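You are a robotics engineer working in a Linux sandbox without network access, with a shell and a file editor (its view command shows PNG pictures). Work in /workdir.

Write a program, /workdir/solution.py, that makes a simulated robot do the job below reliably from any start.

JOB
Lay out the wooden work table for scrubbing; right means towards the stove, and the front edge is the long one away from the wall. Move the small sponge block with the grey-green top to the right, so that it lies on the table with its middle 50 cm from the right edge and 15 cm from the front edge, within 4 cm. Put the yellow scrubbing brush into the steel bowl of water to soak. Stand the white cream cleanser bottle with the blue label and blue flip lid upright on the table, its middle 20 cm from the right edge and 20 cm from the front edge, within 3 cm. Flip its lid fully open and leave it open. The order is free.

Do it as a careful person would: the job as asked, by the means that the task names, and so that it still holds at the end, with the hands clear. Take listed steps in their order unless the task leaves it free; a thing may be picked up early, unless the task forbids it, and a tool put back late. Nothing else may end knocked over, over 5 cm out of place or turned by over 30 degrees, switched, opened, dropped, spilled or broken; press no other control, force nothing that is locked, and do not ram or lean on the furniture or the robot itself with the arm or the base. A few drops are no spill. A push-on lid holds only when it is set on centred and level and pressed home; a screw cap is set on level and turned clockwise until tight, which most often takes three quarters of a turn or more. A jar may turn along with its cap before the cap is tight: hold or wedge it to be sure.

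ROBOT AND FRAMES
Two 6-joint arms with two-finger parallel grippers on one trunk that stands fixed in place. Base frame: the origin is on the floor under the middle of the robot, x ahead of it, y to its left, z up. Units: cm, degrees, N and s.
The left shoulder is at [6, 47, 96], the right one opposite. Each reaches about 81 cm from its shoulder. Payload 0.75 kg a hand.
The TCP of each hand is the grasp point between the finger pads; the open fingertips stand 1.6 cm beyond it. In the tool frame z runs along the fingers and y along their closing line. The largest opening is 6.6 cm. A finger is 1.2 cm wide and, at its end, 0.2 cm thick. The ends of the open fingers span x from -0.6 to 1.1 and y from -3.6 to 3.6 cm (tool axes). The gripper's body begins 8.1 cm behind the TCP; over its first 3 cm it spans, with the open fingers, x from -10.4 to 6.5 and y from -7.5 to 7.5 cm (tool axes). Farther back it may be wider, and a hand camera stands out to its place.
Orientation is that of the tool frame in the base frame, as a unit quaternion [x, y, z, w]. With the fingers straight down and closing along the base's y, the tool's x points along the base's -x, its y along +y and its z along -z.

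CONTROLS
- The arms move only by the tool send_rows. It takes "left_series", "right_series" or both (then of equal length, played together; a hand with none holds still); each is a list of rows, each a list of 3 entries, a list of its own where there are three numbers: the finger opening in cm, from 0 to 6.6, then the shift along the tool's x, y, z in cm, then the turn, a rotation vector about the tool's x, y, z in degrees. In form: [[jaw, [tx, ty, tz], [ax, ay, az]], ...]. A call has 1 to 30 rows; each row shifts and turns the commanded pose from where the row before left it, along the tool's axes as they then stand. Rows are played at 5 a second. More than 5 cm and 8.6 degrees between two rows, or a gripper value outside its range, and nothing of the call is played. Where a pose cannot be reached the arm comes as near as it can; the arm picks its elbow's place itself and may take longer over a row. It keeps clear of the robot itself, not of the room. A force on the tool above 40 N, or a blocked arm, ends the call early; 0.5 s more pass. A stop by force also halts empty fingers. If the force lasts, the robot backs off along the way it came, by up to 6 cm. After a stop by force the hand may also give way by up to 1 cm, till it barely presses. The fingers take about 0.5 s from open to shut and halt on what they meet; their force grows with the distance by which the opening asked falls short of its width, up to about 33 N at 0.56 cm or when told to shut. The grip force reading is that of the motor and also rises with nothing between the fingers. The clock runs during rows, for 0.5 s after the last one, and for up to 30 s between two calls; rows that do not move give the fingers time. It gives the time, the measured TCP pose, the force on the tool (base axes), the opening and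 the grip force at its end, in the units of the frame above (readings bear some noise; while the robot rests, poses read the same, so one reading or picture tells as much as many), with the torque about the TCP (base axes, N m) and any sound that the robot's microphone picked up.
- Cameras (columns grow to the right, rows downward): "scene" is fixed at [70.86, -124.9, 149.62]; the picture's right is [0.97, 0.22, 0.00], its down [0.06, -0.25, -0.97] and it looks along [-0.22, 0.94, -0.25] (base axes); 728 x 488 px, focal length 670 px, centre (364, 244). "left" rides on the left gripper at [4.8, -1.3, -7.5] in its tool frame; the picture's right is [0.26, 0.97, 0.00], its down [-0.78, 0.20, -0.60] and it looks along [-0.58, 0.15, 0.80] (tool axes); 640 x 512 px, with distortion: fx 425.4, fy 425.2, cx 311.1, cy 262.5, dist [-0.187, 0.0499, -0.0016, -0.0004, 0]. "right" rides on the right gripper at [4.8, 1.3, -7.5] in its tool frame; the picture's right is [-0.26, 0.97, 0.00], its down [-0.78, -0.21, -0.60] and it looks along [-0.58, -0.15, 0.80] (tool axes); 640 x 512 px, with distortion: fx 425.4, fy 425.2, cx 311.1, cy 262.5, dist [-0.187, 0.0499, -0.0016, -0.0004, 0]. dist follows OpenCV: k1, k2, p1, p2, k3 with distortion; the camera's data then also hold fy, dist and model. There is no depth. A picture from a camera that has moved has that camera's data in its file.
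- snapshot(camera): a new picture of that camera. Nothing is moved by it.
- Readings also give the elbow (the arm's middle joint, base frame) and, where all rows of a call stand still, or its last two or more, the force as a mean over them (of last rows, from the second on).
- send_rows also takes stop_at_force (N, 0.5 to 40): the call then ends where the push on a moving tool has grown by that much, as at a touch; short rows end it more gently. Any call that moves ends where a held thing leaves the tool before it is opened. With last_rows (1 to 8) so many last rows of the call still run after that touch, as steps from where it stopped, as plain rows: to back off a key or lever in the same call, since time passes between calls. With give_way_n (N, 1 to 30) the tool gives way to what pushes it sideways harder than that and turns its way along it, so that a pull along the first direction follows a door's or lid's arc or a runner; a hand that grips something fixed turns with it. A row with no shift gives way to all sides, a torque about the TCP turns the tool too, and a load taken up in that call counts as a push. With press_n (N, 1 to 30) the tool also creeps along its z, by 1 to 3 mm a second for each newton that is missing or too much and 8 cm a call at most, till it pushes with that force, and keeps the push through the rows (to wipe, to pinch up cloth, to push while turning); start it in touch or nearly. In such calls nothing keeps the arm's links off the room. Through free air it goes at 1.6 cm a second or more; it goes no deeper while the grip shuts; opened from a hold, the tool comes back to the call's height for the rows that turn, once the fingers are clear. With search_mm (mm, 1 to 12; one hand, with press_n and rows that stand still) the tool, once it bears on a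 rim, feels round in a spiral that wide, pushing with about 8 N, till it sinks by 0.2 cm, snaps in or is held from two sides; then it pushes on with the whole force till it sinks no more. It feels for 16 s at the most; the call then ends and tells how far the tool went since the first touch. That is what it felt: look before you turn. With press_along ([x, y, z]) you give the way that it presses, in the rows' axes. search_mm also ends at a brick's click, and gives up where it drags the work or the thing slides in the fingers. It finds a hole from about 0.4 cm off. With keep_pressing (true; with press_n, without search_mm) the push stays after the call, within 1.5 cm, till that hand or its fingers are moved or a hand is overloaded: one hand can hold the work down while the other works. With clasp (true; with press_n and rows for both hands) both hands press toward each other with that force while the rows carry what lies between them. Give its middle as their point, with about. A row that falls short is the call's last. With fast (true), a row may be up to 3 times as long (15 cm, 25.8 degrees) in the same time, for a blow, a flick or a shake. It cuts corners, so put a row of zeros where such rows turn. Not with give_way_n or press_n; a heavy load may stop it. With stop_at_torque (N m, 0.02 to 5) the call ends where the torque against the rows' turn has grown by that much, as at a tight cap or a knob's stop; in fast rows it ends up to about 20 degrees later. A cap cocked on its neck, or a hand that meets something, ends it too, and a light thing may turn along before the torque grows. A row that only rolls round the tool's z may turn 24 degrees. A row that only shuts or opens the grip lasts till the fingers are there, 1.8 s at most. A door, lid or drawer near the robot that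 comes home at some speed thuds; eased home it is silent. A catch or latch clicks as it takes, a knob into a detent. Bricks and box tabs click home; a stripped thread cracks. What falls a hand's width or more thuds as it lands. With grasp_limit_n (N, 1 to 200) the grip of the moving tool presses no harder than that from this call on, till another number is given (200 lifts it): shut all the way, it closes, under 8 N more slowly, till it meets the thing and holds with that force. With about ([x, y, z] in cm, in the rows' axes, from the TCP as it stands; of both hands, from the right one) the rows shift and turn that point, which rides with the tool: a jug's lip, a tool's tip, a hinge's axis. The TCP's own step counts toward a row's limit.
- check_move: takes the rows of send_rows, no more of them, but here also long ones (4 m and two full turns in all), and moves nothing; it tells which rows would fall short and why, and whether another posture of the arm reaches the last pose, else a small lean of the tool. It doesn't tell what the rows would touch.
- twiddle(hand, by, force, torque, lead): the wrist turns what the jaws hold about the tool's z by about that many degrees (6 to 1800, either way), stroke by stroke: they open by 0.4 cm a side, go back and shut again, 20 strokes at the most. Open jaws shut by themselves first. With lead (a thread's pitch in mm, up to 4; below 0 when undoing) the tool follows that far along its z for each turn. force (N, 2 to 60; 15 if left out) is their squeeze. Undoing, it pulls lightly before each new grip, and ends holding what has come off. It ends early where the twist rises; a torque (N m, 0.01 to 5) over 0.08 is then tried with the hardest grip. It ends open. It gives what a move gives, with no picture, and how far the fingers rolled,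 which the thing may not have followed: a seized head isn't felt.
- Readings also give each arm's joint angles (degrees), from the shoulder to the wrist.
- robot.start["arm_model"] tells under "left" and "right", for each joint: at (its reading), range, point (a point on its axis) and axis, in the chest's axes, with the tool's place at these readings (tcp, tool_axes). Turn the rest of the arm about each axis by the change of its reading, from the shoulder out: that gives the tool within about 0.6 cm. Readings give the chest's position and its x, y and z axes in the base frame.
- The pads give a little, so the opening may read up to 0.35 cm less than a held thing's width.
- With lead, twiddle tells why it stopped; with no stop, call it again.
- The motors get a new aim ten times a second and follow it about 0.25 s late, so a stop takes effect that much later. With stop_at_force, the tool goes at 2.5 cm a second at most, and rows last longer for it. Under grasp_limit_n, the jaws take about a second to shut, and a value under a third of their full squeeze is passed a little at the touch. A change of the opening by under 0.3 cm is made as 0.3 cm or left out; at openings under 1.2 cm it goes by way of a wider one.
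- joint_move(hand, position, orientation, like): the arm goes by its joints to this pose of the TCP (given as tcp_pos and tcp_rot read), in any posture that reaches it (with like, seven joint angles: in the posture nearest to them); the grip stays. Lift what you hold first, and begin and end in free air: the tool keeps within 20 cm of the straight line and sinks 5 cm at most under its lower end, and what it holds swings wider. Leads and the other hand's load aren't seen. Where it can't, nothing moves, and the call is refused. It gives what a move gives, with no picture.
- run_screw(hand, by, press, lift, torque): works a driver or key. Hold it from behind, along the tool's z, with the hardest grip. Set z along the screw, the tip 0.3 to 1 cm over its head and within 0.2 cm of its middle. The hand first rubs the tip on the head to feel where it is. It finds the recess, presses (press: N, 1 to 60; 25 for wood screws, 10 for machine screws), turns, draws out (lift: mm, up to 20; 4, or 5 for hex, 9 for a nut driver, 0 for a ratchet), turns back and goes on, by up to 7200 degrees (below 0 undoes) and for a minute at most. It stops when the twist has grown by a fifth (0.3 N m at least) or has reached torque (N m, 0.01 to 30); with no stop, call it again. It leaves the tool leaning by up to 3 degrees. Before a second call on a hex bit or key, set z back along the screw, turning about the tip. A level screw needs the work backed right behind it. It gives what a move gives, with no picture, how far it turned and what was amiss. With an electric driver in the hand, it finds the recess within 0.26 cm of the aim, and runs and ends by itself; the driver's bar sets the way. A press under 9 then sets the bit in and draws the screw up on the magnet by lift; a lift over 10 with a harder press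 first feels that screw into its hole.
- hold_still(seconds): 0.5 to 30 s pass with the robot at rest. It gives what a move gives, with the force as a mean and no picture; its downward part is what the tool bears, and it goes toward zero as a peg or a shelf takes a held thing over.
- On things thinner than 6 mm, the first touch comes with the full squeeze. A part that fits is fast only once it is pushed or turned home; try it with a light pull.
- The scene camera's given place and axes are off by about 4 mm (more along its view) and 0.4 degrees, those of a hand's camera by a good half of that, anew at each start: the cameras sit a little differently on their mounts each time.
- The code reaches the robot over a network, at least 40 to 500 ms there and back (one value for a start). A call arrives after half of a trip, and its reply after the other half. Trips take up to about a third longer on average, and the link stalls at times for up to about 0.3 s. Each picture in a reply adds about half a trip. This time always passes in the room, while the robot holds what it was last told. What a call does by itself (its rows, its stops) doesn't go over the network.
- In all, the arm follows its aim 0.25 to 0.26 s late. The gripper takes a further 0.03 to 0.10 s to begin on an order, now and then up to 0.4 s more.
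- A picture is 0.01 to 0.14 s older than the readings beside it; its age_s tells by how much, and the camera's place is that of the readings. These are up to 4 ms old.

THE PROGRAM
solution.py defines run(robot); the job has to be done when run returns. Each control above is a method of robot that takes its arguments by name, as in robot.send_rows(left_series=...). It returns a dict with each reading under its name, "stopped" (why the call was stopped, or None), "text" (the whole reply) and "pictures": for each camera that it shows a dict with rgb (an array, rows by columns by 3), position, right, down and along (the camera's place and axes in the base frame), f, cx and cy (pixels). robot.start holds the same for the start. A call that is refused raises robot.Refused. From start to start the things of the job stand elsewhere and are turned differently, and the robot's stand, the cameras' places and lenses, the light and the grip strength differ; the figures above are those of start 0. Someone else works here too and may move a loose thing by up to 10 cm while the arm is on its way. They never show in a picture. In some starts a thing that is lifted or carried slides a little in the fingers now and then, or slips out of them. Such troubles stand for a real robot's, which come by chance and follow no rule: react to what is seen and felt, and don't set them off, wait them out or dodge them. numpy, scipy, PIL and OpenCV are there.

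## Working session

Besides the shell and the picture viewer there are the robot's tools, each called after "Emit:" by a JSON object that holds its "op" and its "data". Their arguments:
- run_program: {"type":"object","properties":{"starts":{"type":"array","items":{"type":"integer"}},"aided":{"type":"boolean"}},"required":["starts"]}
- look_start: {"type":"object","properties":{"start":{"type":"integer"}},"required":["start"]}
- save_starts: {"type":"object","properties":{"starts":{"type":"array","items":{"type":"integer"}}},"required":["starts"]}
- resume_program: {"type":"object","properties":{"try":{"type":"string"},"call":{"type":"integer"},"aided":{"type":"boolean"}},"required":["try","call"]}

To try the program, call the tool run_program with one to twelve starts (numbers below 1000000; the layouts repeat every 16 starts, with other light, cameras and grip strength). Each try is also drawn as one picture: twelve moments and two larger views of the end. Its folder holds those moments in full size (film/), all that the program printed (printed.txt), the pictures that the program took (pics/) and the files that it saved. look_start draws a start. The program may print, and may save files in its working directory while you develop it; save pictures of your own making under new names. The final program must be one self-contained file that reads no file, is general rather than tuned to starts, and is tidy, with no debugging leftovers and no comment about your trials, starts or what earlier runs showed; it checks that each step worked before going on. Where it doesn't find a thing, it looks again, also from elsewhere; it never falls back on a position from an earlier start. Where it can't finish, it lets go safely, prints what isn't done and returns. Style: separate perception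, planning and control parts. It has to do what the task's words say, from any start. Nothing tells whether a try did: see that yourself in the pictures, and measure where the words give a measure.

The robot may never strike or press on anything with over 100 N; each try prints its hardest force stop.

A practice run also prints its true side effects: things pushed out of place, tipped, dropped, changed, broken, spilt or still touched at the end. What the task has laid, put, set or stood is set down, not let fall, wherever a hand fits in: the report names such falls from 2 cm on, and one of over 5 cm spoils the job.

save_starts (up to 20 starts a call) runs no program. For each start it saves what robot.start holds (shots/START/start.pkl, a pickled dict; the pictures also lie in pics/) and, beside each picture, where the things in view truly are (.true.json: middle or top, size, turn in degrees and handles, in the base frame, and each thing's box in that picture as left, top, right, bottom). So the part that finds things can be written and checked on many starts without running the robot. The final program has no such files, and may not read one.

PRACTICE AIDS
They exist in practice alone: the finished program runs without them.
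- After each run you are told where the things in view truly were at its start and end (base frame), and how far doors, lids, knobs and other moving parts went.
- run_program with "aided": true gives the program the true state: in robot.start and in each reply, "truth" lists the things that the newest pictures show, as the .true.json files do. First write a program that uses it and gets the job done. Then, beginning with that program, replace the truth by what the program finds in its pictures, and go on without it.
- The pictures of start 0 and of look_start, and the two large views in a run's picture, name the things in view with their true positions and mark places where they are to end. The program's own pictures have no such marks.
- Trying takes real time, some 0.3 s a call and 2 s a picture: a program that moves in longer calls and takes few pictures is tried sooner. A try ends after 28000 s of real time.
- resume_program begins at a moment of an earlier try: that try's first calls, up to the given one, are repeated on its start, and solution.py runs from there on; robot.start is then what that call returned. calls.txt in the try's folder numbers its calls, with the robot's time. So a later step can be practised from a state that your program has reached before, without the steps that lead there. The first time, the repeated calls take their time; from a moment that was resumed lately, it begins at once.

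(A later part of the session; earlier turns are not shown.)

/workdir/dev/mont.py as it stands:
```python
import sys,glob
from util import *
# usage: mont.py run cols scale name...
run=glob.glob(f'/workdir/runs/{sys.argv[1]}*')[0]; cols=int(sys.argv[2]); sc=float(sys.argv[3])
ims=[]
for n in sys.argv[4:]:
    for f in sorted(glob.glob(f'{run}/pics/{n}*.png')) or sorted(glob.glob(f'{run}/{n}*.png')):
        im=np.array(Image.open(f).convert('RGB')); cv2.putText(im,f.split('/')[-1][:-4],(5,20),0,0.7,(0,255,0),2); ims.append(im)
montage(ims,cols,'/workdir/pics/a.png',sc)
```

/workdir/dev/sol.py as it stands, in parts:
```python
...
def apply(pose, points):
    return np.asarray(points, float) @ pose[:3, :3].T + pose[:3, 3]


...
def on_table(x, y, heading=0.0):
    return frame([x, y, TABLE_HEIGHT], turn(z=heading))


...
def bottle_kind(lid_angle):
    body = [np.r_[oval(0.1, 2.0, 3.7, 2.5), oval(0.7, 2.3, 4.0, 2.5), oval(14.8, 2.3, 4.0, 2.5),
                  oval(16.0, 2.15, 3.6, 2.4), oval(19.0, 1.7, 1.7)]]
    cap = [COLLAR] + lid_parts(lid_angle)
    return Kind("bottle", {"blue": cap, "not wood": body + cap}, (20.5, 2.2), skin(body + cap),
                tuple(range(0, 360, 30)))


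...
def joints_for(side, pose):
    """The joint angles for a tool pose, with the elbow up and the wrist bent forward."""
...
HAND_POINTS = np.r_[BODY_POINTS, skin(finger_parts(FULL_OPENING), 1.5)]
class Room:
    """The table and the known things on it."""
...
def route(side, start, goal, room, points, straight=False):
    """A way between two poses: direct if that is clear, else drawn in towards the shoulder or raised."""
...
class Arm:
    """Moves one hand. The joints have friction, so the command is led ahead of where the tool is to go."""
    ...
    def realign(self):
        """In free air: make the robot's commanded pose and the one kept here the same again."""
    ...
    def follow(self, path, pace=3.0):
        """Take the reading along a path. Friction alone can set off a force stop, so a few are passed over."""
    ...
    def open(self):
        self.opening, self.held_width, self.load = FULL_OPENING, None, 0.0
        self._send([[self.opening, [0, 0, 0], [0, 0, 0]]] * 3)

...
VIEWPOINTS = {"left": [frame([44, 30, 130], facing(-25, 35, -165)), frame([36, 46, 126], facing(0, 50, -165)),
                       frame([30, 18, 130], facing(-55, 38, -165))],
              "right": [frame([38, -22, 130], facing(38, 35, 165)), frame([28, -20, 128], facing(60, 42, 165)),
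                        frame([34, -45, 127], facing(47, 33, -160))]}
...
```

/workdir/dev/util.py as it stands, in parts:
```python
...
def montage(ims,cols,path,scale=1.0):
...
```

```bash
cd /workdir/runs/015_start0; sed -n 214,246p calls.txt | tr '\n' ';'; echo; sed -n '/^\[215\]/,/^\[256\]/p' log.txt | cut -c1-150; cd ../../dev; python mont.py 015_start0 4 0.5 o046 o119 o128 o164 o168 o228 o235 o244 o459 o468
```

```text
214 454.2 s send_rows;215 458.2 s send_rows;216 459.5 s send_rows;217 461.0 s send_rows;218 463.1 s send_rows;219 464.6 s send_rows;220 467.8 s send_rows;221 470.6 s send_rows;222 477.2 s send_rows;223 478.4 s send_rows;224 485.1 s send_rows;225 488.5 s send_rows;226 495.2 s send_rows;227 496.1 s send_rows;228 496.3 s snapshot;229 500.0 s send_rows;230 506.6 s send_rows;231 507.5 s send_rows;232 508.4 s send_rows;233 509.2 s send_rows;234 511.1 s send_rows;235 511.4 s snapshot;236 522.2 s send_rows;237 523.1 s send_rows;238 523.9 s send_rows;239 529.8 s send_rows;240 533.1 s send_rows;241 535.6 s send_rows;242 536.4 s send_rows;243 537.3 s send_rows;244 537.5 s snapshot;245 546.8 s send_rows;246 547.0 s snapshot;
[215] TROUBLE the lid doesn't come open
[215] == recover
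[217]     right open [ 47.5  -6.4 101.3]  q [38. 71. 79. 76.] w 6.6
[219]     right move [ 49.5 -15.3 103.7] err [-0.1 -0.3  0.6] q [33. 75. 77. 85.] w 6.57
[219] == bottle_stands
[219] route right to [ 38. -22. 130.] n89 gap 4.0 zmax 144 (0.1s)
[228] detect bottle None
[228] route right to [ 28. -20. 128.] n22 gap 4.5 zmax 146 (0.0s)
[235] detect bottle 0.38 [ 36.5 -35.4  94.6] h4 t0  skew [1.9 4.1 1.2] true [46.9, -7.1, 100.3] -73.0 tilt 0 lid 19.5
[235] route right to [ 34. -45. 127.] n36 gap 4.5 zmax 128 (0.0s)
[244] detect bottle 0.83 [47.3 -5.8 90.6] h21 t0  skew [ 1.3 -1.9  1.8] true [46.9, -7.1, 100.3] -73.0 tilt 0 lid 19.5
[244] == bottle_stands False None
[244] == stand_bottle
[244] route left to [ 44.  30. 130.] n46 gap 4.5 zmax 130 (0.0s)
[246] detect bowl 0.80 [67.8 26.  89.7] h-3 t0  skew [-0.3 -2.5 -2.9] true [68.0, 26.3, 95.0] 90.0 tilt 0
[246] detect sponge 0.98 [39.5 48.6 90. ] h85 t0  skew [ 0.8 -0.  -2.8] true [41.0, 48.5, 91.4]  tilt 
[246] route left to [ 30.  47. 116.] n46 gap 4.5 zmax 130 (0.0s)
[247] route right to [ 50.8 -18.1 105.3] n53 gap 4.5 zmax 147 (0.0s)
[255] fit bottle 0.81 [47.7 -5.1 90.6] h23 t0  skew [ 2.1 -2.4  1.2] true [46.9, -7.1, 100.3] -73.0 tilt 0 lid 19.5
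[268]     right move [ 21.6 -69.5 133.3] err [-28.  -58.3  29.1] q [-19.  80.  71. 105.] w 6.57
[269] fit bottle 0.62 [47.6 -4.7 90.7] h27 t0  skew [ 1.1 -2.3  0.8] true [46.9, -7.1, 100.3] -73.0 tilt 0 lid 19.5
[287]     right move [ -6.9 -18.9  95.2] err [-56.8  -8.3  -9.2] q [  4. 169. 155.  82.] w 6.57
[301]     right move [  6.1 -16.1 122.3] err [-41.5 -11.4  19.1] q [-11.  83.  50. 106.] w 6.57
[302] TROUBLE the fingers missed it
[302]     right close [  6.  -16.  122.4]  q [-11.  83.  50. 106.] w 0.0
[302] == recover
[303]     right open [  6.1 -16.  122.4]  q [-11.  83.  50. 106.] w 6.6
[303] == bottle_stands
[303] route right to [ 38. -22. 130.] n21 gap 4.5 zmax 130 (0.0s)
[313] detect bottle None
[313] route right to [ 28. -20. 128.] n36 gap 4.5 zmax 128 (0.0s)
[320] detect bottle 0.22 [ 41.6 -27.3  90.8] h1 t0  skew [0.6 2.7 0.9] true [46.9, -7.1, 100.3] -73.0 tilt 0 lid 19.5
[320] route right to [ 34. -45. 127.] n55 gap 4.5 zmax 127 (0.0s)
[330] detect bottle None
[330] route left to [ 44.  30. 130.] n46 gap 4.5 zmax 130 (0.0s)
[332] detect bottle 0.23 [54.3 10.  90.8] h142 t0  skew [-6.   7.  -2.7] true [46.9, -7.1, 100.3] -73.0 tilt 0 lid 19.5
[332] route left to [ 36.  46. 126.] n19 gap 4.5 zmax 129 (0.0s)
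[334] detect bottle None
[334] route left to [ 30.  18. 130.] n34 gap 4.5 zmax 130 (0.0s)
[336] detect bottle 0.72 [46.  -4.5 90.7] h-163 t0  skew [ 0.5 -2.1 -3.1] true [46.9, -7.1, 100.3] -73.0 tilt 0 lid 19.5
[336] TROUBLE the bottle is not in sight
[336] == recover
[336] == bottle_stands
[336] route right to [ 38. -22. 130.] n29 gap 4.5 zmax 130 (0.0s)
[346] detect bottle None
[346] route right to [ 28. -20. 128.] n21 gap 4.5 zmax 128 (0.0s)
[353] detect bottle 0.23 [ 48.1 -11.1  90.8] h-14 t0  skew [-0.9  1.5  0.6] true [46.9, -7.1, 100.3] -73.0 tilt 0 lid 19.5
[353] route right to [ 34. -45. 127.] n71 gap 4.5 zmax 127 (0.0s)
[361] detect bottle None
[361] route left to [ 44.  30. 130.] n21 gap 4.5 zmax 130 (0.0s)
[363] detect bottle 0.22 [54.3 10.1 90.8] h141 t1  skew [-5.5  7.1 -2.6] true [46.9, -7.1, 100.3] -73.0 tilt 0 lid 19.5
[363] route left to [ 36.  46. 126.] n19 gap 4.5 zmax 130 (0.0s)
[365] detect bottle None
[365] route left to [ 30.  18. 130.] n35 gap 4.5 zmax 130 (0.0s)
[367] detect bottle 0.73 [46.3 -4.9 90.5] h-164 t0  skew [ 0.1 -2.4 -3.1] true [46.9, -7.1, 100.3] -73.0 tilt 0 lid 19.5
[367] TROUBLE the bottle is not in sight
[367] == recover
[367] == bottle_stands
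[367] route right to [ 38. -22. 130.] n26 gap 4.5 zmax 130 (0.0s)
[374] detect bottle 0.34 [ 48.8 -22.6  90.9] h15 t0  skew [-1.4  0.8  1.1] true [46.9, -7.1, 100.3] -73.0 tilt 0 lid 19.5
[374] route right to [ 28. -20. 128.] n50 gap 4.5 zmax 133 (0.0s)
[382] detect bottle None
[382] route right to [ 34. -45. 127.] n62 gap 4.5 zmax 136 (0.0s)
[393] detect bottle None
[393] route left to [ 44.  30. 130.] n21 gap 4.5 zmax 130 (0.0s)
[395] detect bottle 0.26 [60.5 -4.  88.7] h-79 t0  skew [-1.4 -0.4 -2.8] true [46.9, -7.1, 100.3] -73.0 tilt 0 lid 19.5
[395] route left to [ 36.  46. 126.] n19 gap 4.5 zmax 130 (0.0s)
[397] detect bottle None
[397] route left to [ 30.  18. 130.] n35 gap 4.5 zmax 130 (0.0s)
[399] detect bottle 0.75 [46.4 -5.3 90.4] h-163 t0  skew [-0.2 -2.6 -3.1] true [46.9, -7.1, 100.3] -73.0 tilt 0 lid 19.5
[399] == bottle_stands False None
[399] == stand_bottle
[399] route left to [ 44.  30. 130.] n21 gap 4.5 zmax 130 (0.0s)
[401] detect bowl 0.82 [67.8 26.  89.6] h5 t0  skew [-0.1 -2.4 -2.7] true [68.0, 26.3, 95.0] 90.0 tilt 0
[401] detect sponge 0.96 [39.3 48.4 89.6] h85 t0  skew [ 0.4  0.  -2.7] true [41.0, 48.5, 91.4]  tilt 
[401] route left to [ 30.  47. 116.] n46 gap 4.5 zmax 130 (0.0s)
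[402] route right to [ 50.2 -17.5 105.2] n72 gap 4.5 zmax 143 (0.0s)
[413] fit bottle 0.00 [46.4 -5.3 90.4] h-163 t0  skew [0. 0. 0.] true [46.9, -7.1, 100.3] -73.0 tilt 0 lid 19.5
[413] TROUBLE the bottle is not where it was
[413] == recover
[421]     right move [ -7.8 -43.1 127.5] err [  1.1 -24.5  19.4] q [-72. 151. 145. 126.] w 6.6
[421] == bottle_stands
[421] route right to [ 38. -22. 130.] n44 gap 4.5 zmax 130 (0.0s)
[428] STOP stopped in row 15 (right hand): the force on the tool passed its limit at 40 N (the readings are from after the stop); the commanded pose i
[431] detect bottle 0.94 [47.  -6.8 90.1] h20 t0  skew [1.5 0.5 1. ] true [46.9, -7.1, 100.3] -73.0 tilt 0 lid 19.5
[431] == bottle_stands False None
[431] == sponge_lies
[431] route left to [ 44.  30. 130.] n46 gap 4.5 zmax 130 (0.0s)
[433] detect sponge 0.96 [39.4 48.1 90.1] h84 t0  skew [ 0.1 -0.  -2.7] true [41.0, 48.5, 91.4]  tilt 
[433] == sponge_lies False 
[433] == move_sponge
[433] route left to [ 44.  30. 130.] n6 gap 4.5 zmax 130 (0.0s)
[435] detect bowl 0.80 [67.8 26.1 89.5] h2 t0  skew [-0.1 -2.3 -2.8] true [68.0, 26.3, 95.0] 90.0 tilt 0
[435] plan_transfer left 0.56 at [39.4 48.1 92.3] head -109 pitch 90 x [-0.1 -1.   0. ] -> at [39.2 11.5 92.2] head 84 pitch 90 x [-0.1 -1.  -0. ] (0.
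[436] route right to [ 30. -47. 116.] n47 gap 4.5 zmax 130 (0.0s)
[437] route left to [ 39.   44.2 103.3] n24 gap 4.5 zmax 130 (0.0s)
[439] fit sponge 0.99 [40.6 48.7 90.7] h85 t0  skew [-0.6 -0.2 -3.7] true [41.0, 48.5, 91.4]  tilt 
[440]     left move [40.6 49.  96.4] err [-0.1  0.2 -0.4] q [  1. 108.   1.  72.] w 6.57
[441] fit sponge 0.99 [40.8 48.4 90.4] h84 t0  skew [-0.8 -0.8 -3.7] true [41.0, 48.5, 91.4]  tilt 
[443]     left move [40.8 48.4 96.3] err [-0.1  0.  -0.3] q [  2. 107.   1.  73.] w 6.57
[444]     left move [42.9 48.2 96.4] err [ 0.1 -0.  -0.4] q [ 22.  83.   2. 102.] w 6.57
[447]     left move [42.8 48.  94.1] err [-0.  -0.2  0.1] q [22. 86.  2. 98.] w 6.57
[448]     left move [40.7 48.5 93.9] err [ 0.   0.1 -0.1] q [19. 92.  2. 95.] w 6.6
[449]     left move [38.8 48.6 92.8] err [-0.1  0.   0.1] q [  0. 116.   0.  64.] w 6.6
[450]     left close [38.8 48.6 92.8]  q [ -0. 116.   0.  64.] w 4.31
[451]     left move [38.6 48.6 95.2] err [-0.2 -0.  -0.4] q [ -2. 114.   0.  69.] w 4.31
[451] route left to [39.2 11.5 95. ] n39 gap 4.5 zmax 95 (0.0s)
[453]     left move [39.1 11.5 93.9] err [-0.  -0.  -0.3] q [28. 72. -0. 80.] w 4.31
[454]     left move [39.4 11.4 92. ] err [ 0.2 -0.2  0.2] q [29. 75.  0. 77.] w 4.34
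[455]     left open [39.3 11.4 91.6]  q [30. 75.  0. 76.] w 6.54
[456]     left move [39.2 11.5 97.8] err [-0.1  0.1 -0.8] q [28. 66.  0. 88.] w 6.57
[456] == sponge_lies
[456] route left to [ 30.2  20.5 106. ] n83 gap 4.2 zmax 106 (0.0s)
[459] fit sponge 0.40 [39.2 12.5 90. ] h83 t0  skew [-0.3  0.  -3.5] true [39.0, 11.4, 91.4]  tilt 
[459] TROUBLE the sponge is not where it was
[459] == recover
[460]     left move [ 27.8  22.7 114.5] err [-0.3 -0.2 -0.1] q [-18.  95.   2.  82.] w 6.57
[460] == sponge_lies
[460] route left to [ 44.  30. 130.] n90 gap 4.5 zmax 130 (0.0s)
[463] detect sponge None
[463] route left to [ 36.  46. 126.] n19 gap 4.5 zmax 130 (0.0s)
[465] detect sponge 0.98 [38.7 12.3 90. ] h84 t0  skew [ 1.2 -0.7 -3.6] true [39.0, 11.4, 91.4]  tilt 
[465] route left to [ 30.2  20.5 106. ] n92 gap 4.5 zmax 126 (0.0s)
[468] fit sponge 0.27 [39.2 12.6 90. ] h83 t0  skew [ 0.1 -0.1 -3.5] true [39.0, 11.4, 91.4]  tilt 
[468] TROUBLE the sponge is not where it was
[468] == recover
[469]     left move [ 28.   22.1 113.5] err [ 0.  -0.3 -0.6] q [-17.  95.   1.  82.] w 6.57
[469] == sponge_lies
[469] route left to [ 44.  30. 130.] n90 gap 4.5 zmax 130 (0.0s)
[472] detect sponge None
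[472] route left to [ 36.  46. 126.] n19 gap 4.5 zmax 130 (0.0s)
[475] detect sponge 0.97 [38.5 12.3 90. ] h84 t0  skew [ 1.3 -0.8 -3.6] true [39.0, 11.4, 91.4]  tilt 
[475] route left to [ 30.2  20.5 106. ] n92 gap 4.5 zmax 126 (0.0s)
[482] fit sponge 0.16 [39.3 12.5 90. ] h83 t0  skew [ 0.1 -0.1 -3.5] true [39.0, 11.4, 91.4]  tilt 
[482] TROUBLE the sponge is not where it was
[482] == recover
[485]     left move [ 26.9  21.6 112.1] err [-0.8  0.3 -0.8] q [-18.  99.   6.  80.] w 6.57
[485] == sponge_lies
[485] route left to [ 44.  30. 130.] n90 gap 4.5 zmax 130 (0.0s)
[495] detect sponge None
[495] route left to [ 36.  46. 126.] n75 gap 4.5 zmax 126 (0.0s)
[505] detect sponge None
[505] route left to [ 30.  18. 130.] n30 gap 4.5 zmax 130 (0.0s)
[514] detect sponge None
[514] route right to [ 38. -22. 130.] n47 gap 4.5 zmax 130 (0.0s)
[516] detect sponge 0.97 [39.1 10.4 90.4] h85 t0  skew [0.6 0.6 1.1] true [39.0, 11.4, 91.4]  tilt 
[516] route left to [ 30.2  20.5 106. ] n93 gap 4.5 zmax 112 (0.0s)
[526] fit sponge 0.00 [39.1 10.4 90.4] h85 t0  skew [0. 0. 0.] true [39.0, 11.4, 91.4]  tilt 
[526] TROUBLE the sponge is not where it was
[526] == recover
[526] == sponge_lies
[526] route left to [ 44.  30. 130.] n59 gap 4.5 zmax 154 (0.0s)
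[527] STOP stopped in row 6 (left hand): the force on the tool passed its limit at 40 N (the readings are from after the stop); the commanded pose is 
[528] STOP stopped in row 1 (left hand): the force on the tool passed its limit at 40 N (the readings are from after the stop); the commanded pose is 
[529] STOP stopped in row 2 (left hand): the force on the tool passed its limit at 40 N (the readings are from after the stop); the commanded pose is 
[530] STOP stopped in row 5 (left hand): the force on the tool passed its limit at 40 N (the readings are from after the stop); the commanded pose is 
[530] TROUBLE the arm is held up
[530] == recover
[530] == brush_soaks
[531] route left to [ 44.  30. 130.] n54 gap 4.5 zmax 143 (0.0s)
[532] STOP stopped in row 5 (left hand): the force on the tool passed its limit at 40 N (the readings are from after the stop); the commanded pose is 
[533] STOP stopped in row 3 (left hand): the force on the tool passed its limit at 40 N (the readings are from after the stop); the commanded pose is 
[534] STOP stopped in row 4 (left hand): the force on the tool passed its limit at 40 N (the readings are from after the stop); the commanded pose is 
[535] STOP stopped in row 1 (left hand): the force on the tool passed its limit at 40 N (the readings are from after the stop); the commanded pose is 
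[535] TROUBLE the arm is held up
[535] == recover
[535] == brush_soaks
[536] route left to [ 44.  30. 130.] n51 gap 4.5 zmax 138 (0.0s)
[539] detect bowl 0.79 [67.8 26.  89.7] h2 t0  skew [-0.  -2.5 -2.9] true [68.0, 26.3, 95.0] 90.0 tilt 0
[539] brush_in True (0.0s)
[539] == brush_soaks True 
[539] == bottle_stands
[539] route right to [ 38. -22. 130.] n6 gap 4.5 zmax 130 (0.0s)
[541] detect bottle 0.94 [47.  -6.8 90.1] h20 t0  skew [1.5 0.6 1.1] true [46.9, -7.1, 100.3] -73.0 tilt 0 lid 19.5
[541] == bottle_stands False None
[541] == stand_bottle
[541] route left to [ 44.  30. 130.] n6 gap 4.5 zmax 131 (0.0s)
[543] detect sponge None
[543] route left to [ 36.  46. 126.] n19 gap 4.5 zmax 130 (0.0s)
[545] detect sponge 0.98 [38.4 12.1 90. ] h-96 t0  skew [ 1.1 -0.6 -3.6] true [39.0, 11.4, 91.4]  tilt 
[545] route left to [ 30.  47. 116.] n47 gap 4.5 zmax 126 (0.0s)
[546] route right to [ 50.3 -19.2 104.8] n37 gap 4.5 zmax 130 (0.0s)
[548] fit bottle 0.82 [46.3 -6.5 89.5] h19 t0  skew [ 2.8 -0.3 -1.9] true [46.9, -7.1, 100.3] -73.0 tilt 0 lid 19.5
[549]     right move [ 47.8 -12.7 103.1] err [-0.1  0.  -0.1] q [33. 77. 79. 84.] w 6.6
[550] fit bottle 0.85 [46.1 -6.5 89.1] h22 t0  skew [ 2.8 -0.6 -2. ] true [46.9, -7.1, 100.3] -73.0 tilt 0 lid 19.5
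[552]     right move [ 48.  -12.6 102.6] err [-0.   0.  -0.1] q [36. 72. 78. 87.] w 6.6
[553]     right move [ 46.   -6.6 101.3] err [-0.1 -0.1 -0.3] q [38. 72. 80. 80.] w 6.6
[554]     right close [ 46.1  -6.5 101.3]  q [38. 72. 80. 80.] w 4.46
[555]     right rest [ 46.1  -6.5 101.3]  q [38. 72. 80. 80.] w 4.46
[555] == carry_bottle
[555] pivot_before_sweep 0 (0.5s)
[556]     right rest [ 46.1  -6.5 101.3]  q [38. 72. 80. 80.] w 4.46
[561]     right rest [ 43.3  -3.2 101.3]  q [38. 72. 81. 78.] w 4.46
[561] == flip_lid
[561] route left to [ 42.5   5.6 111.1] n31 gap 4.5 zmax 116 (0.0s)
[563] read_cap bottle 0.65 [42.8 -5.4 89. ] h-156 t4 0 skew [5.8 0.5 0. ] true [44.0, -3.8, 100.3] -70.0 tilt 0 lid 19.3
[563] TROUBLE the cap is not in sight
[563] == recover
[564]     left move [ 41.7  14.3 111.5] err [-0.  -0.1 -0.6] q [  4. 104. -84.  61.] w 6.57
[566]     right open [ 43.2  -3.3 100.4]  q [39. 73. 81. 78.] w 6.57
[567]     right move [ 46.  -11.7 101.8] err [-0.2 -0.1 -0.1] q [36. 75. 77. 87.] w 6.57
[567] == bottle_stands
[567] route right to [ 38. -22. 130.] n60 gap 3.7 zmax 130 (0.0s)
[569] detect bottle 0.93 [44.2 -3.4 90.1] h23 t0  skew [1.6 0.6 1.1] true [44.1, -3.8, 100.3] -70.0 tilt 0 lid 19.3
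[569] == bottle_stands False None
[569] == stand_bottle
[569] route left to [ 44.  30. 130.] n72 gap 4.5 zmax 130 (0.0s)
[571] detect bowl 0.80 [67.8 26.  89.6] h-6 t0  skew [-0.1 -2.5 -3.1] true [68.0, 26.3, 95.0] 90.0 tilt 0
[571] detect sponge None
[571] route left to [ 36.  46. 126.] n19 gap 4.5 zmax 130 (0.0s)
[573] detect sponge 0.98 [38.5 12.4 90. ] h85 t0  skew [ 1.3 -0.7 -3.6] true [39.0, 11.4, 91.4]  tilt 
[573] route left to [ 30.  47. 116.] n48 gap 4.5 zmax 126 (0.0s)
[574] route right to [ 48.1 -15.6 104.8] n37 gap 4.5 zmax 130 (0.0s)
[576] fit bottle 0.80 [43.4 -3.2 89.5] h21 t0  skew [ 3.  -0.1 -2.2] true [44.1, -3.8, 100.3] -70.0 tilt 0 lid 19.3
[577]     right move [ 45.1  -9.2 102.9] err [-0.1  0.  -0.3] q [33. 78. 80. 82.] w 6.57
[578] fit bottle 0.82 [43.3 -3.3 89.3] h22 t0  skew [ 2.4 -0.  -2.2] true [44.1, -3.8, 100.3] -70.0 tilt 0 lid 19.3
[579]     right move [ 45.1  -9.4 102.7] err [-0.1 -0.  -0.2] q [34. 77. 79. 83.] w 6.57
[580]     right move [ 43.3  -3.3 101.7] err [-0.  -0.  -0.1] q [36. 74. 81. 76.] w 6.57
[581]     right close [ 43.4  -3.2 101.7]  q [37. 74. 82. 76.] w 4.46
[582]     right rest [ 43.4  -3.2 101.7]  q [37. 74. 82. 76.] w 4.46
[582] == carry_bottle
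[582] == flip_lid
[582] route left to [ 42.5   5.5 110.3] n31 gap 4.5 zmax 116 (0.0s)
[584] read_cap bottle 0.89 [42.7 -3.9 89.8] h32 t2 30 skew [-2.3  1.  -3. ] true [44.1, -3.8, 100.3] -70.0 tilt 0 lid 19.2
[587]     left move [ 42.   -0.1 109.8] err [ 0.1  0.  -0.1] q [ 17.  89. -86.  40.] w 6.57
[588] read_cap bottle 0.89 [42.7 -4.1 89.6] h39 t1 30 skew [-1.3  0.  -4.9] true [44.1, -3.8, 100.3] -70.0 tilt 0 lid 19.1
[591]     left move [ 42.8  -4.5 108.7] err [ 0.  -0.  -0.1] q [ 24.  81. -88.  35.] w 6.57
[595]     left move [ 49.8  -3.9 115.8] err [ 0.  -0.  -0.3] q [ 33.  52. -66.  45.] w 6.57
[596]     left move [ 46.    4.7 117.5] err [-0.   0.  -0.4] q [ 15.  78. -74.  48.] w 6.57
[597]     left move [ 42.1   4.3 110.4] err [ 0.1 -0.  -0.2] q [ 11.  96. -89.  43.] w 6.57
[598] read_cap bottle 0.84 [42.6 -4.6 89. ] h30 t3 160 skew [ 4.4 -3.3  0.1] true [44.2, -4.3, 100.4] -71.0 tilt 5 lid 149.9
[598] route left to [ 30.  47. 116.] n31 gap 4.4 zmax 116 (0.0s)
[599] == carry_bottle
[599] pivot_before_sweep 0 (0.3s)
[600]     right rest [ 43.5  -3.5 101.6]  q [36. 74. 82. 76.] w 4.5
[604]     right rest [ 43.8 -19.1 101.8]  q [ 36.  74.  68. 105.] w 4.5
[605]     right open [ 43.7 -19.1 101.8]  q [ 36.  74.  68. 105.] w 6.6
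[606]     right move [ 48.6 -26.4 103.5] err [-0.  -0.  -0.2] q [ 43.  58.  68. 117.] w 6.6
[606] == bottle_stands
[606] route right to [ 33.4 -46.5 127. ] n51 gap 4.3 zmax 127 (0.0s)
[608] fit bottle 0.90 [ 43.5 -21.4  89.9] h38 t0  skew [ 0.5 -1.9  2. ] true [44.4, -20.8, 100.3] -54.0 tilt 0 lid 150.0
[608] find_corner [ 23.9 -38.9  90. ] h0 t0 (0.0s)
[608] == bottle_stands False [-0.4 -2.5 -0.1]
[608] == stand_bottle
[608] route right to [ 33.9 -12.9 104.7] n116 gap 4.5 zmax 128 (0.1s)
[611] fit bottle 0.69 [ 45.1 -20.4  90.4] h32 t0  skew [-0.1  0.4 -2. ] true [44.4, -20.8, 100.3] -54.0 tilt 0 lid 150.0
[612]     right move [ 40.8 -15.5 103.9] err [ 0.1  0.2 -0.1] q [ 34.  75. -73. 106.] w 6.6
[613] fit bottle 0.68 [ 44.5 -20.1  90.6] h32 t0  skew [-0.1  1.3 -1.9] true [44.4, -20.8, 100.3] -54.0 tilt 0 lid 150.0
[614]     right move [ 40.2 -15.2 104. ] err [-0.   0.2 -0.2] q [ 35.  75. -73. 107.] w 6.6
[615]     right move [ 44.3 -20.2 103.1] err [-0.1 -0.  -0. ] q [ 30.  84. -75.  99.] w 6.6
[616]     right close [ 44.4 -20.2 103.1]  q [ 30.  84. -75.  99.] w 4.5
[617]     right rest [ 44.4 -20.2 103.1]  q [ 30.  84. -75.  99.] w 4.5
[617] == carry_bottle
[617] pivot_before_sweep 0 (0.3s)
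[618]     right rest [ 44.4 -20.2 103.1]  q [ 30.  84. -75.  99.] w 4.5
[623]     right rest [ 43.8 -18.1 103.1]  q [ 30.  85. -76.  97.] w 4.5
[623] pivot_before_sweep 0 (0.3s)
[624]     right rest [ 43.8 -18.1 103.1]  q [ 30.  85. -76.  97.] w 4.5
[629]     right rest [ 43.9 -18.7 103.1]  q [ 29.  86. -76.  96.] w 4.5
[630]     right open [ 43.8 -18.7 103. ]  q [ 29.  86. -76.  96.] w 6.6
[631]     right move [ 37.1 -12.8 104.4] err [-0.2 -0.1 -0.3] q [ 33.  76. -73. 107.] w 6.6
[631] == bottle_stands
[631] route right to [ 33.4 -46.5 127. ] n115 gap 4.5 zmax 141 (0.2s)
[634] fit bottle 0.89 [ 43.5 -20.4  89.9] h41 t0  skew [ 0.2 -1.7  0.6] true [43.9, -19.2, 100.3] -50.0 tilt 0 lid 150.0
[634] find_corner [ 24.3 -39.3  90. ] h0 t0 (0.0s)
[634] == bottle_stands True [-0.8 -1.2 -0.1]
[634] == sponge_lies
[634] route left to [ 30.2  20.5 106. ] n50 gap 4.5 zmax 117 (0.0s)
[637] fit sponge 0.22 [39.2 12.6 90. ] h83 t0  skew [-0.1  0.1 -3.6] true [39.0, 11.4, 91.4]  tilt 
[637] TROUBLE the sponge is not where it was
[637] == recover
[639]     left move [ 27.3  22.9 113.9] err [-0.5  0.2 -0.2] q [-18.  96.   2.  83.] w 6.57
[639] == sponge_lies
[639] route left to [ 44.  30. 130.] n90 gap 4.5 zmax 130 (0.0s)
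[643] detect sponge None
[643] route left to [ 36.  46. 126.] n19 gap 4.5 zmax 130 (0.0s)
[647] detect sponge 0.98 [38.4 12.3 90. ] h84 t0  skew [ 1.4 -0.7 -3.6] true [39.0, 11.4, 91.4]  tilt 
[647] route left to [ 30.2  20.5 106. ] n91 gap 4.5 zmax 126 (0.0s)
[654] fit sponge 0.00 [38.4 12.3 90. ] h84 t0  skew [ 0.1 -0.1 -3.8] true [39.0, 11.4, 91.4]  tilt 
[654] TROUBLE the sponge is not where it was
[654] == recover
[659]     left move [ 20.3  23.8 108.1] err [-7.2  1.5 -4.5] q [-29. 116.  -2.  74.] w 6.57
[659] == sponge_lies
[659] route left to [ 44.  30. 130.] n90 gap 4.5 zmax 130 (0.0s)
[668] detect sponge None
[668] route left to [ 36.  46. 126.] n49 gap 4.5 zmax 146 (0.0s)
[675] detect sponge None
[675] route left to [ 30.  18. 130.] n47 gap 4.5 zmax 158 (0.0s)
[683] detect sponge None
[683] route right to [ 38. -22. 130.] n56 gap 4.5 zmax 130 (0.0s)
[685] detect sponge 0.96 [39.1 11.1 90.2] h84 t0  skew [1.  0.8 1. ] true [39.0, 11.4, 91.4]  tilt 
[685] route left to [ 30.2  20.5 106. ] n72 gap 4.5 zmax 147 (0.0s)
[693] fit sponge 0.00 [39.1 11.1 90.2] h84 t0  skew [0. 0. 0.] true [39.0, 11.4, 91.4]  tilt 
[693] TROUBLE the sponge is not where it was
[693] == recover
[693] == sponge_lies
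[693] route left to [ 44.  30. 130.] n61 gap 4.5 zmax 172 (0.0s)
[701] detect sponge None
[701] route left to [ 36.  46. 126.] n49 gap 4.5 zmax 174 (0.0s)
[707] detect sponge None
[707] route left to [ 30.  18. 130.] n52 gap 4.5 zmax 153 (0.0s)
[713] detect sponge None
[713] route right to [ 38. -22. 130.] n6 gap 4.5 zmax 130 (0.0s)
[715] detect sponge 0.96 [39.2 10.6 90.4] h84 t0  skew [0.7 0.5 1.1] true [39.0, 11.4, 91.4]  tilt 
[715] route left to [ 30.2  20.5 106. ] n82 gap 4.5 zmax 164 (0.0s)
[724] fit sponge 0.00 [39.2 10.6 90.4] h84 t0  skew [0. 0. 0.] true [39.0, 11.4, 91.4]  tilt 
[724] TROUBLE the sponge is not where it was
[724] == recover
[724] == sponge_lies
[724] route left to [ 44.  30. 130.] n61 gap 4.5 zmax 161 (0.0s)
[725] STOP stopped in row 3 (left hand): the force on the tool passed its limit at 40 N (the readings are from after the stop); the commanded pose is 
[726] STOP stopped in row 4 (left hand): the force on the tool passed its limit at 40 N (the readings are from after the stop); the commanded pose is 
[730] STOP stopped in row 3 (left hand): the force on the tool passed its limit at 40 N (the readings are from after the stop); the commanded pose is 
[731] STOP stopped in row 3 (left hand): the force on the tool passed its limit at 40 N (the readings are from after the stop); the commanded pose is 
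[732] STOP stopped in row 2 (left hand): the force on the tool passed its limit at 40 N (the readings are from after the stop); the commanded pose is 
[733] STOP stopped in row 2 (left hand): the force on the tool passed its limit at 40 N (the readings are from after the stop); the commanded pose is 
[733] TROUBLE the arm is held up
[733] == recover
[733] == sponge_lies
[734] route left to [ 44.  30. 130.] n54 gap 4.5 zmax 158 (0.0s)
[735] STOP stopped in row 4 (left hand): the force on the tool passed its limit at 40 N (the readings are from after the stop); the commanded pose is 
[736] STOP stopped in row 2 (left hand): the force on the tool passed its limit at 40 N (the readings are from after the stop); the commanded pose is 
[737] STOP stopped in row 2 (left hand): the force on the tool passed its limit at 40 N (the readings are from after the stop); the commanded pose is 
[738] STOP stopped in row 3 (left hand): the force on the tool passed its limit at 40 N (the readings are from after the stop); the commanded pose is 
[738] TROUBLE the arm is held up
[738] == recover
[739] route left to [ 30.  47. 116.] n42 gap 4.5 zmax 155 (0.0s)
[740] STOP stopped in row 3 (left hand): the force on the tool passed its limit at 40 N (the readings are from after the stop); the commanded pose is 
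[741] STOP stopped in row 3 (left hand): the force on the tool passed its limit at 40 N (the readings are from after the stop); the commanded pose is 
[742] STOP stopped in row 3 (left hand): the force on the tool passed its limit at 40 N (the readings are from after the stop); the commanded pose is 
[743] STOP stopped in row 2 (left hand): the force on the tool passed its limit at 40 N (the readings are from after the stop); the commanded pose is 
[743] TROUBLE the arm is held up
[743] route right to [ 30. -47. 116.] n47 gap 4.5 zmax 130 (0.0s)
[744] cpu 180.625321603
```

View /workdir/pics/a.png

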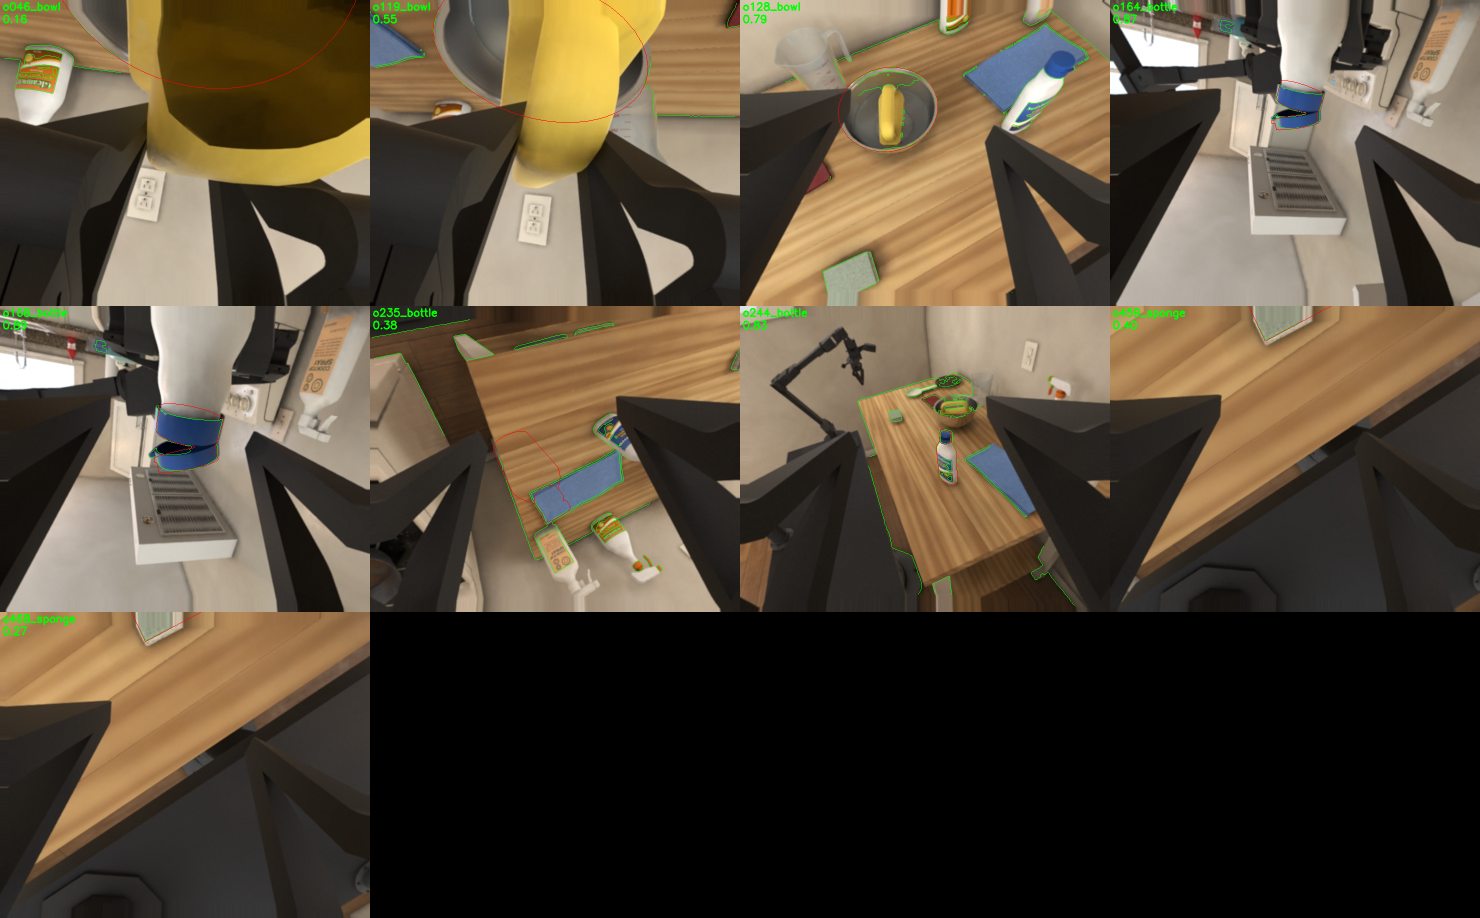

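```bash
cd /workdir && cp dev/sol.py solution.py && cat >> solution.py <<'E'

def run(robot):
    np.set_printoptions(precision=1, suppress=True, linewidth=200)
    arm = Arm(robot, 'right'); arm.realign()
    room = Room([apply(on_table(46.2,-7.2,49), bottle_kind(30).solid)])
    path = route('right', arm.pose, VIEWPOINTS['right'][0], room, HAND_POINTS)
    print([ (p[:3,3].round(), joints_for('right',p).round()) for p in path[::12]])
    real = robot.send_rows
    class R:
        Refused = robot.Refused
        def send_rows(s, **k):
            print('check', robot.check_move(**k)['text'][:400])
            r = real(**k); print(r['right_tcp_pos'], r['right_joint angles'], arm.command[:3,3], r['stopped'], r['text'].split('stops so far')[1][:500]); return r
    arm.robot = R()
    arm.follow(path, 4.0)
E
```

```text
(no output)
```

Emit:
{"op": "resume_program", "data": {"try": "015_start0", "call": 219}}

```text
start 0: the program ran to its end; ended at 470 s after 3 calls; force stops 4, the hardest at 40 N; side effects: none; picture: runs/016_start0/film.png
truly, at the start (base frame, cm): white scrub sponge middle [41.0, 48.5, 91.4]; work table top [61.0, 23.5, 90.0], turned -90.0 degrees; scrubbing brush middle [33.3, -7.9, 94.2], turned -24.0 degrees; steel mixing bowl middle [68.0, 26.4, 95.0], turned 91.0 degrees; cream cleanser middle [53.6, -1.7, 100.3], turned -90.0 degrees; cream cleanser flip lid middle [53.6, -1.7, 111.0], turned to -0.0 degrees (shut 0.0, open 150.0)
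truly, at the end (base frame, cm): white scrub sponge middle [41.0, 48.5, 91.4]; work table top [61.0, 23.5, 90.0], turned -90.0 degrees; scrubbing brush middle [68.0, 26.1, 97.6], turned -26.0 degrees; steel mixing bowl middle [68.0, 26.3, 95.0], turned 90.0 degrees; cream cleanser middle [46.9, -7.1, 100.3], turned -73.0 degrees; cream cleanser flip lid middle [47.1, -7.1, 111.7], turned to 19.5 degrees (shut 0.0, open 150.0)
truly, parts that move: cream cleanser flip lid turns from 0 (shut) to 150 (open) degrees: -0 at the start, -0 to 20.4 on the way, 19.5 at the end; kitchen cleaner spray bottle trigger turns from 0 (shut) to 20 (open) degrees: -0 at the start, -0 to -0 on the way, -0 at the end
[(array([ 49., -15., 103.]), array([15., 34., 75., 77., 85., 80.])), (array([ 42., -17., 109.]), array([15., 16., 91., 77., 85., 80.])), (array([ 37., -18., 117.]), array([ 25.,   0.,  81.,  45.,  83., 115.])), (array([ 33., -25., 133.]), array([ 36., -18.,  68.,   6.,  81., 158.]))]
check every row is in reach
[37.89, -22.0, 129.68] [38.2, -14.7, 0.0, 75.3, -0.3, 65.0, 165.3] [ 38.2 -21.8 129.6] None : 4, the hardest at 40 N
```

```bash
cd /workdir/runs/015_start3; grep -v "route\|detect\|rest" log.txt | cut -c1-140 | sed 's/hand): the force.*//' | sed -n '/^\[1[0-9]\]/,/sponge_lies/p' | grep -v "   move.*w 6" | head -90
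```

```text
[10] find_corner [ 28.1 -42.4  90. ] h0 t0 (0.0s)
[12] find_corner [ 28.5 -42.4  90. ] h0 t0 (0.0s)
[12] plan_transfer left 0.00  (0.1s)
[12] == hand_brush_over
[12] plan_transfer right 0.76 at [ 49.  -19.5  97. ] head 67 pitch 60 x [-0.3 -0.8 -0.5] -> at [37.  -9.1 97. ] head 119 pitch 60 x [ 0.4 -0
[15] fit brush 0.01 [ 46.4 -21.1  91.5] h-111 t0  skew [-2.4 -0.  -1.4] true [39.2, -20.1, 94.2] -116.0 tilt 0
[15] TROUBLE the brush is not where it was
[15] == recover
[16]     right move [ 43.7 -31.9 111.4] err [-0.1  0.  -0.4] q [-3. 88. 25. 79.] w 6.61
[16] == brush_soaks
[18] brush_in False (0.0s)
[18] == brush_soaks False 
[18] == soak_brush
[22] plan_transfer left 0.00  (0.0s)
[22] == hand_brush_over
[22] plan_transfer right 0.85 at [ 38.9 -18.6  97.3] head -25 pitch 78 x [-0.4 -0.9  0. ] -> at [37.  -9.1 97. ] head 29 pitch 78 x [ 0.5 -0
[25] fit brush 0.94 [ 39.4 -20.3  89.9] h-116 t0  skew [-0.2  0.4 -0.4] true [39.2, -20.1, 94.2] -116.0 tilt 0
[26]     right move [ 39.1 -19.  100.9] err [ 0.1 -0.  -0.4] q [ 12.  85. -12.  80.] w 6.61
[27] fit brush 0.94 [ 39.7 -19.9  89.9] h-116 t0  skew [ 0.3  0.6 -0.4] true [39.2, -20.1, 94.2] -116.0 tilt 0
[29]     right move [ 39.4 -18.7 101. ] err [ 0.1 -0.1 -0.3] q [ 13.  84. -12.  80.] w 6.61
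[31]     right move [ 40.  -19.1  96.4] err [-0.1 -0.1 -0.5] q [ 15.  89. -12.  73.] w 6.61
[32]     right close [ 40.  -19.1  96.6]  q [ 15.  89. -12.  73.] w 2.15
[33]     right move [ 39.9 -19.1  99. ] err [-0.1  0.1 -0.4] q [ 14.  86. -12.  77.] w 2.15
[35]     right move [36.9 -9.2 98.6] err [-0.1 -0.  -0.4] q [19. 79. -6. 71.] w 2.15
[36]     right move [37.  -9.2 96.5] err [-0.  -0.  -0.1] q [20. 82. -6. 67.] w 2.15
[37]     right open [37.  -9.2 96.5]  q [20. 82. -7. 67.] w 6.61
[38]     right move [ 35.6 -10.1 103. ] err [-0.1 -0.2 -0.4] q [15. 76. -6. 78.] w 6.61
[38] plan_transfer left 0.02 at [35.8 -6.8 96.9] head -61 pitch 50 x [-0.4  0.7 -0.6] -> at [66.  21.6 99.4] head -24 pitch 50 x [-0.7  0.3 
[41] fit brush 0.95 [ 37.1 -10.1  90.3] h-61 t0  skew [-3.   1.2  0.4] true [37.4, -10.2, 94.2] -60.0 tilt 0
[43]     left move [ 33.9  -4.5 100.4] err [-0.  -0.1 -0.2] q [22. 78.  4. 43.] w 6.61
[44] fit brush 0.56 [36.  -8.3 90.8] h-61 t0  skew [-2.1  0.4  0.4] true [37.4, -10.2, 94.2] -60.0 tilt 0
[45]     left move [ 33.   -2.7 100.9] err [ 0.  -0.1 -0.2] q [18. 84.  1. 40.] w 6.61
[48]     left move [34.4 -5.1 97.6] err [ 0.1  0.  -0.1] q [25. 79.  2. 38.] w 6.61
[49]     left close [34.3 -5.3 97.8]  q [25. 80.  2. 37.] w 2.58
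[51]     left move [ 34.3  -5.2 100.9] err [-0.1  0.1  0.2] q [23. 76.  1. 42.] w 2.58
[54] fit bowl 0.67 [69.4 19.9 90. ] h4 t0  skew [-2.1 -0.2  0.4] true [69.8, 19.8, 95.0] 66.0 tilt 0
[56]     left move [ 66.   21.4 101.6] err [-0.1  0.1  0.1] q [37. 52.  1. 53.] w 2.58
[58]     left move [ 66.3  21.3 100.6] err [ 0.2 -0.   1.5] q [36. 56.  1. 47.] w 2.58
[59]     left open [66.  21.4 97.6]  q [38. 56.  1. 48.] w 6.55
[60]     left move [ 62.1  23.4 102.2] err [ 0.   0.1 -0.9] q [28. 65.  0. 52.] w 6.58
[60] == brush_soaks
[62] brush_in True (0.0s)
[62] == brush_soaks True 
[62] == bottle_stands
[62] == bottle_stands False None
[62] == stand_bottle
[65] fit bottle 0.98 [51.3 -4.8 89.8] h0 t0  skew [ 0.4 -0.7 -1.1] true [51.4, -5.6, 100.3] -90.0 tilt 0 lid -0.0
[68]     right move [ 51.3 -11.4 103.4] err [-0.  -0.2 -0. ] q [32. 80. 86. 70.] w 6.61
[69] fit bottle 0.95 [51.2 -4.8 89.5] h1 t0  skew [ 0.5 -1.2 -1.2] true [51.4, -5.6, 100.3] -90.0 tilt 0 lid -0.0
[72]     right move [ 51.5 -11.3 102.9] err [ 0.1 -0.  -0.2] q [33. 79. 86. 71.] w 6.61
[75]     right move [ 51.2  -4.8 101.8] err [ 0.   0.  -0.2] q [38. 72. 88. 65.] w 6.61
[76]     right close [ 51.2  -4.9 101.8]  q [38. 72. 88. 65.] w 4.32
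[77] == carry_bottle
[77] pivot_before_sweep 0 (0.3s)
[82] == flip_lid
[84] read_cap bottle 0.98 [43.  -4.1 89.6] h21 t1 0 skew [-0.4  0.9 -0.4] true [43.9, -4.0, 100.3] -70.0 tilt 2 lid -0.0
[85]     left move [ 42.3  -0.1 109.5] err [ 0.  -0.3 -0.2] q [ 19.  88. -90.  44.] w 6.58
[86] read_cap bottle 0.97 [43.2 -4.3 89.8] h22 t1 0 skew [-0.4  0.9 -0.9] true [43.9, -4.1, 100.3] -70.0 tilt 2 lid -0.0
[89]     left move [ 43.   -4.2 109.3] err [0.  0.1 0.2] q [ 25.  79. -88.  40.] w 6.58
[93]     left move [ 50.2  -3.7 115.7] err [ 0.2  0.  -0.6] q [ 37.  46. -67.  51.] w 6.58
[94]     left move [ 45.9   5.  119. ] err [-0.3  0.3  0.9] q [ 16.  75. -76.  54.] w 6.58
[95]     left move [ 42.3   4.5 110.8] err [ 0.1  0.1 -0.1] q [ 13.  94. -89.  48.] w 6.58
[96] read_cap bottle 0.94 [43.6 -4.  89.6] h15 t1 150 skew [-0.  -1.5  0.8] true [44.1, -4.5, 100.4] -69.0 tilt 5 lid 149.9
[97] == carry_bottle
[97] pivot_before_sweep 0 (0.4s)
[104]     right open [ 48.2 -22.8 101.7]  q [ 38.  70.  69. 104.] w 6.58
[105]     right move [ 52.1 -30.7 103.3] err [-0.  -0.1 -0.7] q [ 45.  54.  69. 115.] w 6.58
[105] == bottle_stands
[107] fit bottle 0.90 [ 48.3 -24.7  90. ] h30 t0  skew [ 0.  -0.6 -0.4] true [48.3, -24.9, 100.3] -61.0 tilt 0 lid 150.0
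[107] find_corner [ 29.7 -43.2  90. ] h0 t0 (0.0s)
[107] == bottle_stands False [-1.2 -1.6  0. ]
[107] == stand_bottle
[110] fit bottle 0.63 [ 49.2 -25.6  90.3] h30 t0  skew [-0.7 -3.  -1.3] true [48.3, -24.9, 100.3] -61.0 tilt 0 lid 150.0
[112]     right move [ 45.1 -20.9 103.8] err [-0.1 -0.2 -0.2] q [ 31.  79. -72. 101.] w 6.58
[113] fit bottle 0.65 [ 49.  -25.5  90.5] h28 t0  skew [-1.1 -1.6 -1.1] true [48.3, -24.9, 100.3] -61.0 tilt 0 lid 150.0
[114]     right move [ 45.  -20.2 103.8] err [ 0.   0.2 -0.3] q [ 33.  77. -72. 103.] w 6.58
[116]     right move [ 48.9 -25.7 102.6] err [-0.  -0.2 -0.3] q [ 30.  84. -74.  95.] w 6.58
[117]     right close [ 48.9 -25.7 102.7]  q [ 30.  84. -74.  95.] w 4.44
[118] == carry_bottle
[118] pivot_before_sweep 0 (0.2s)
[124]     right open [ 49.5 -24.3 102.7]  q [ 30.  83. -74.  92.] w 6.61
[125]     right move [ 43.4 -17.5 104. ] err [-0.2  0.2 -0.7] q [ 33.  74. -71. 102.] w 6.61
[125] == bottle_stands
[128] fit bottle 0.91 [ 48.9 -22.9  89.9] h35 t0  skew [ 0.  -0.7 -0.7] true [48.7, -23.2, 100.3] -56.0 tilt 0 lid 150.0
[128] find_corner [ 29.7 -43.2  90. ] h0 t0 (0.0s)
[128] == bottle_stands True [-0.6  0.1 -0.1]
[128] == sponge_lies
```

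```bash
cd /workdir/dev; python - <<'E'
from util import *
fs=['015_start0/o032_brush','015_start0/o035_brush','015_start0/o063_brush','015_start3/o044_brush','015_start0/o563_bottle','015_start0/o608_bottle','015_start3/o110_bottle','015_start3/o113_bottle']
montage([np.array(Image.open(f'../runs/{f}.png').convert('RGB')) for f in fs],4,'../pics/a.png',0.5)
E
python t1.py right:0 right:1 2>&1 | cut -c1-3,54-82
```

```text
rig
 0   55| bow 0.28  14.5 -69.8   
 1     | bow 0.33  20.1 -73.9   
 2     | bow 0.24  22.7 -64.1   
 3   14| bow -                  
 5     | bow 0.26  31.2 -63.7   
 6   54| bow 0.22  14.6 -65.1   
 9     | bow 0.22 -15.3 -72.9   
10   16| bow 0.24  13.2 -68.2   
11     | bow 0.31  27.9 -62.3   
12   28| bow 0.19  18.3 -64.3   
14     | bow 0.31  26.3 -66.6   
15   16| bow -                  
tim
rig
 0    6| bow 0.71  -3.0  -1.2   
 1    7| bow 0.80  -4.2   0.3   
 2    5| bow 0.56   9.3  32.5   
 3    3| bow 0.64  -1.8  -0.4   
 5    6| bow 0.43  -8.0  -8.1   
 6    6| bow 0.60  -2.4   0.6   
 9    4| bow 0.72  -2.9  -0.4   
10    7| bow 0.59  12.2  42.6   
11    6| bow -                  
12    9| bow 0.75  -2.9   0.1   
14    6| bow 0.86  -2.6  -0.3   
15    4| bow 0.56  -2.0  -0.8   
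tim
```

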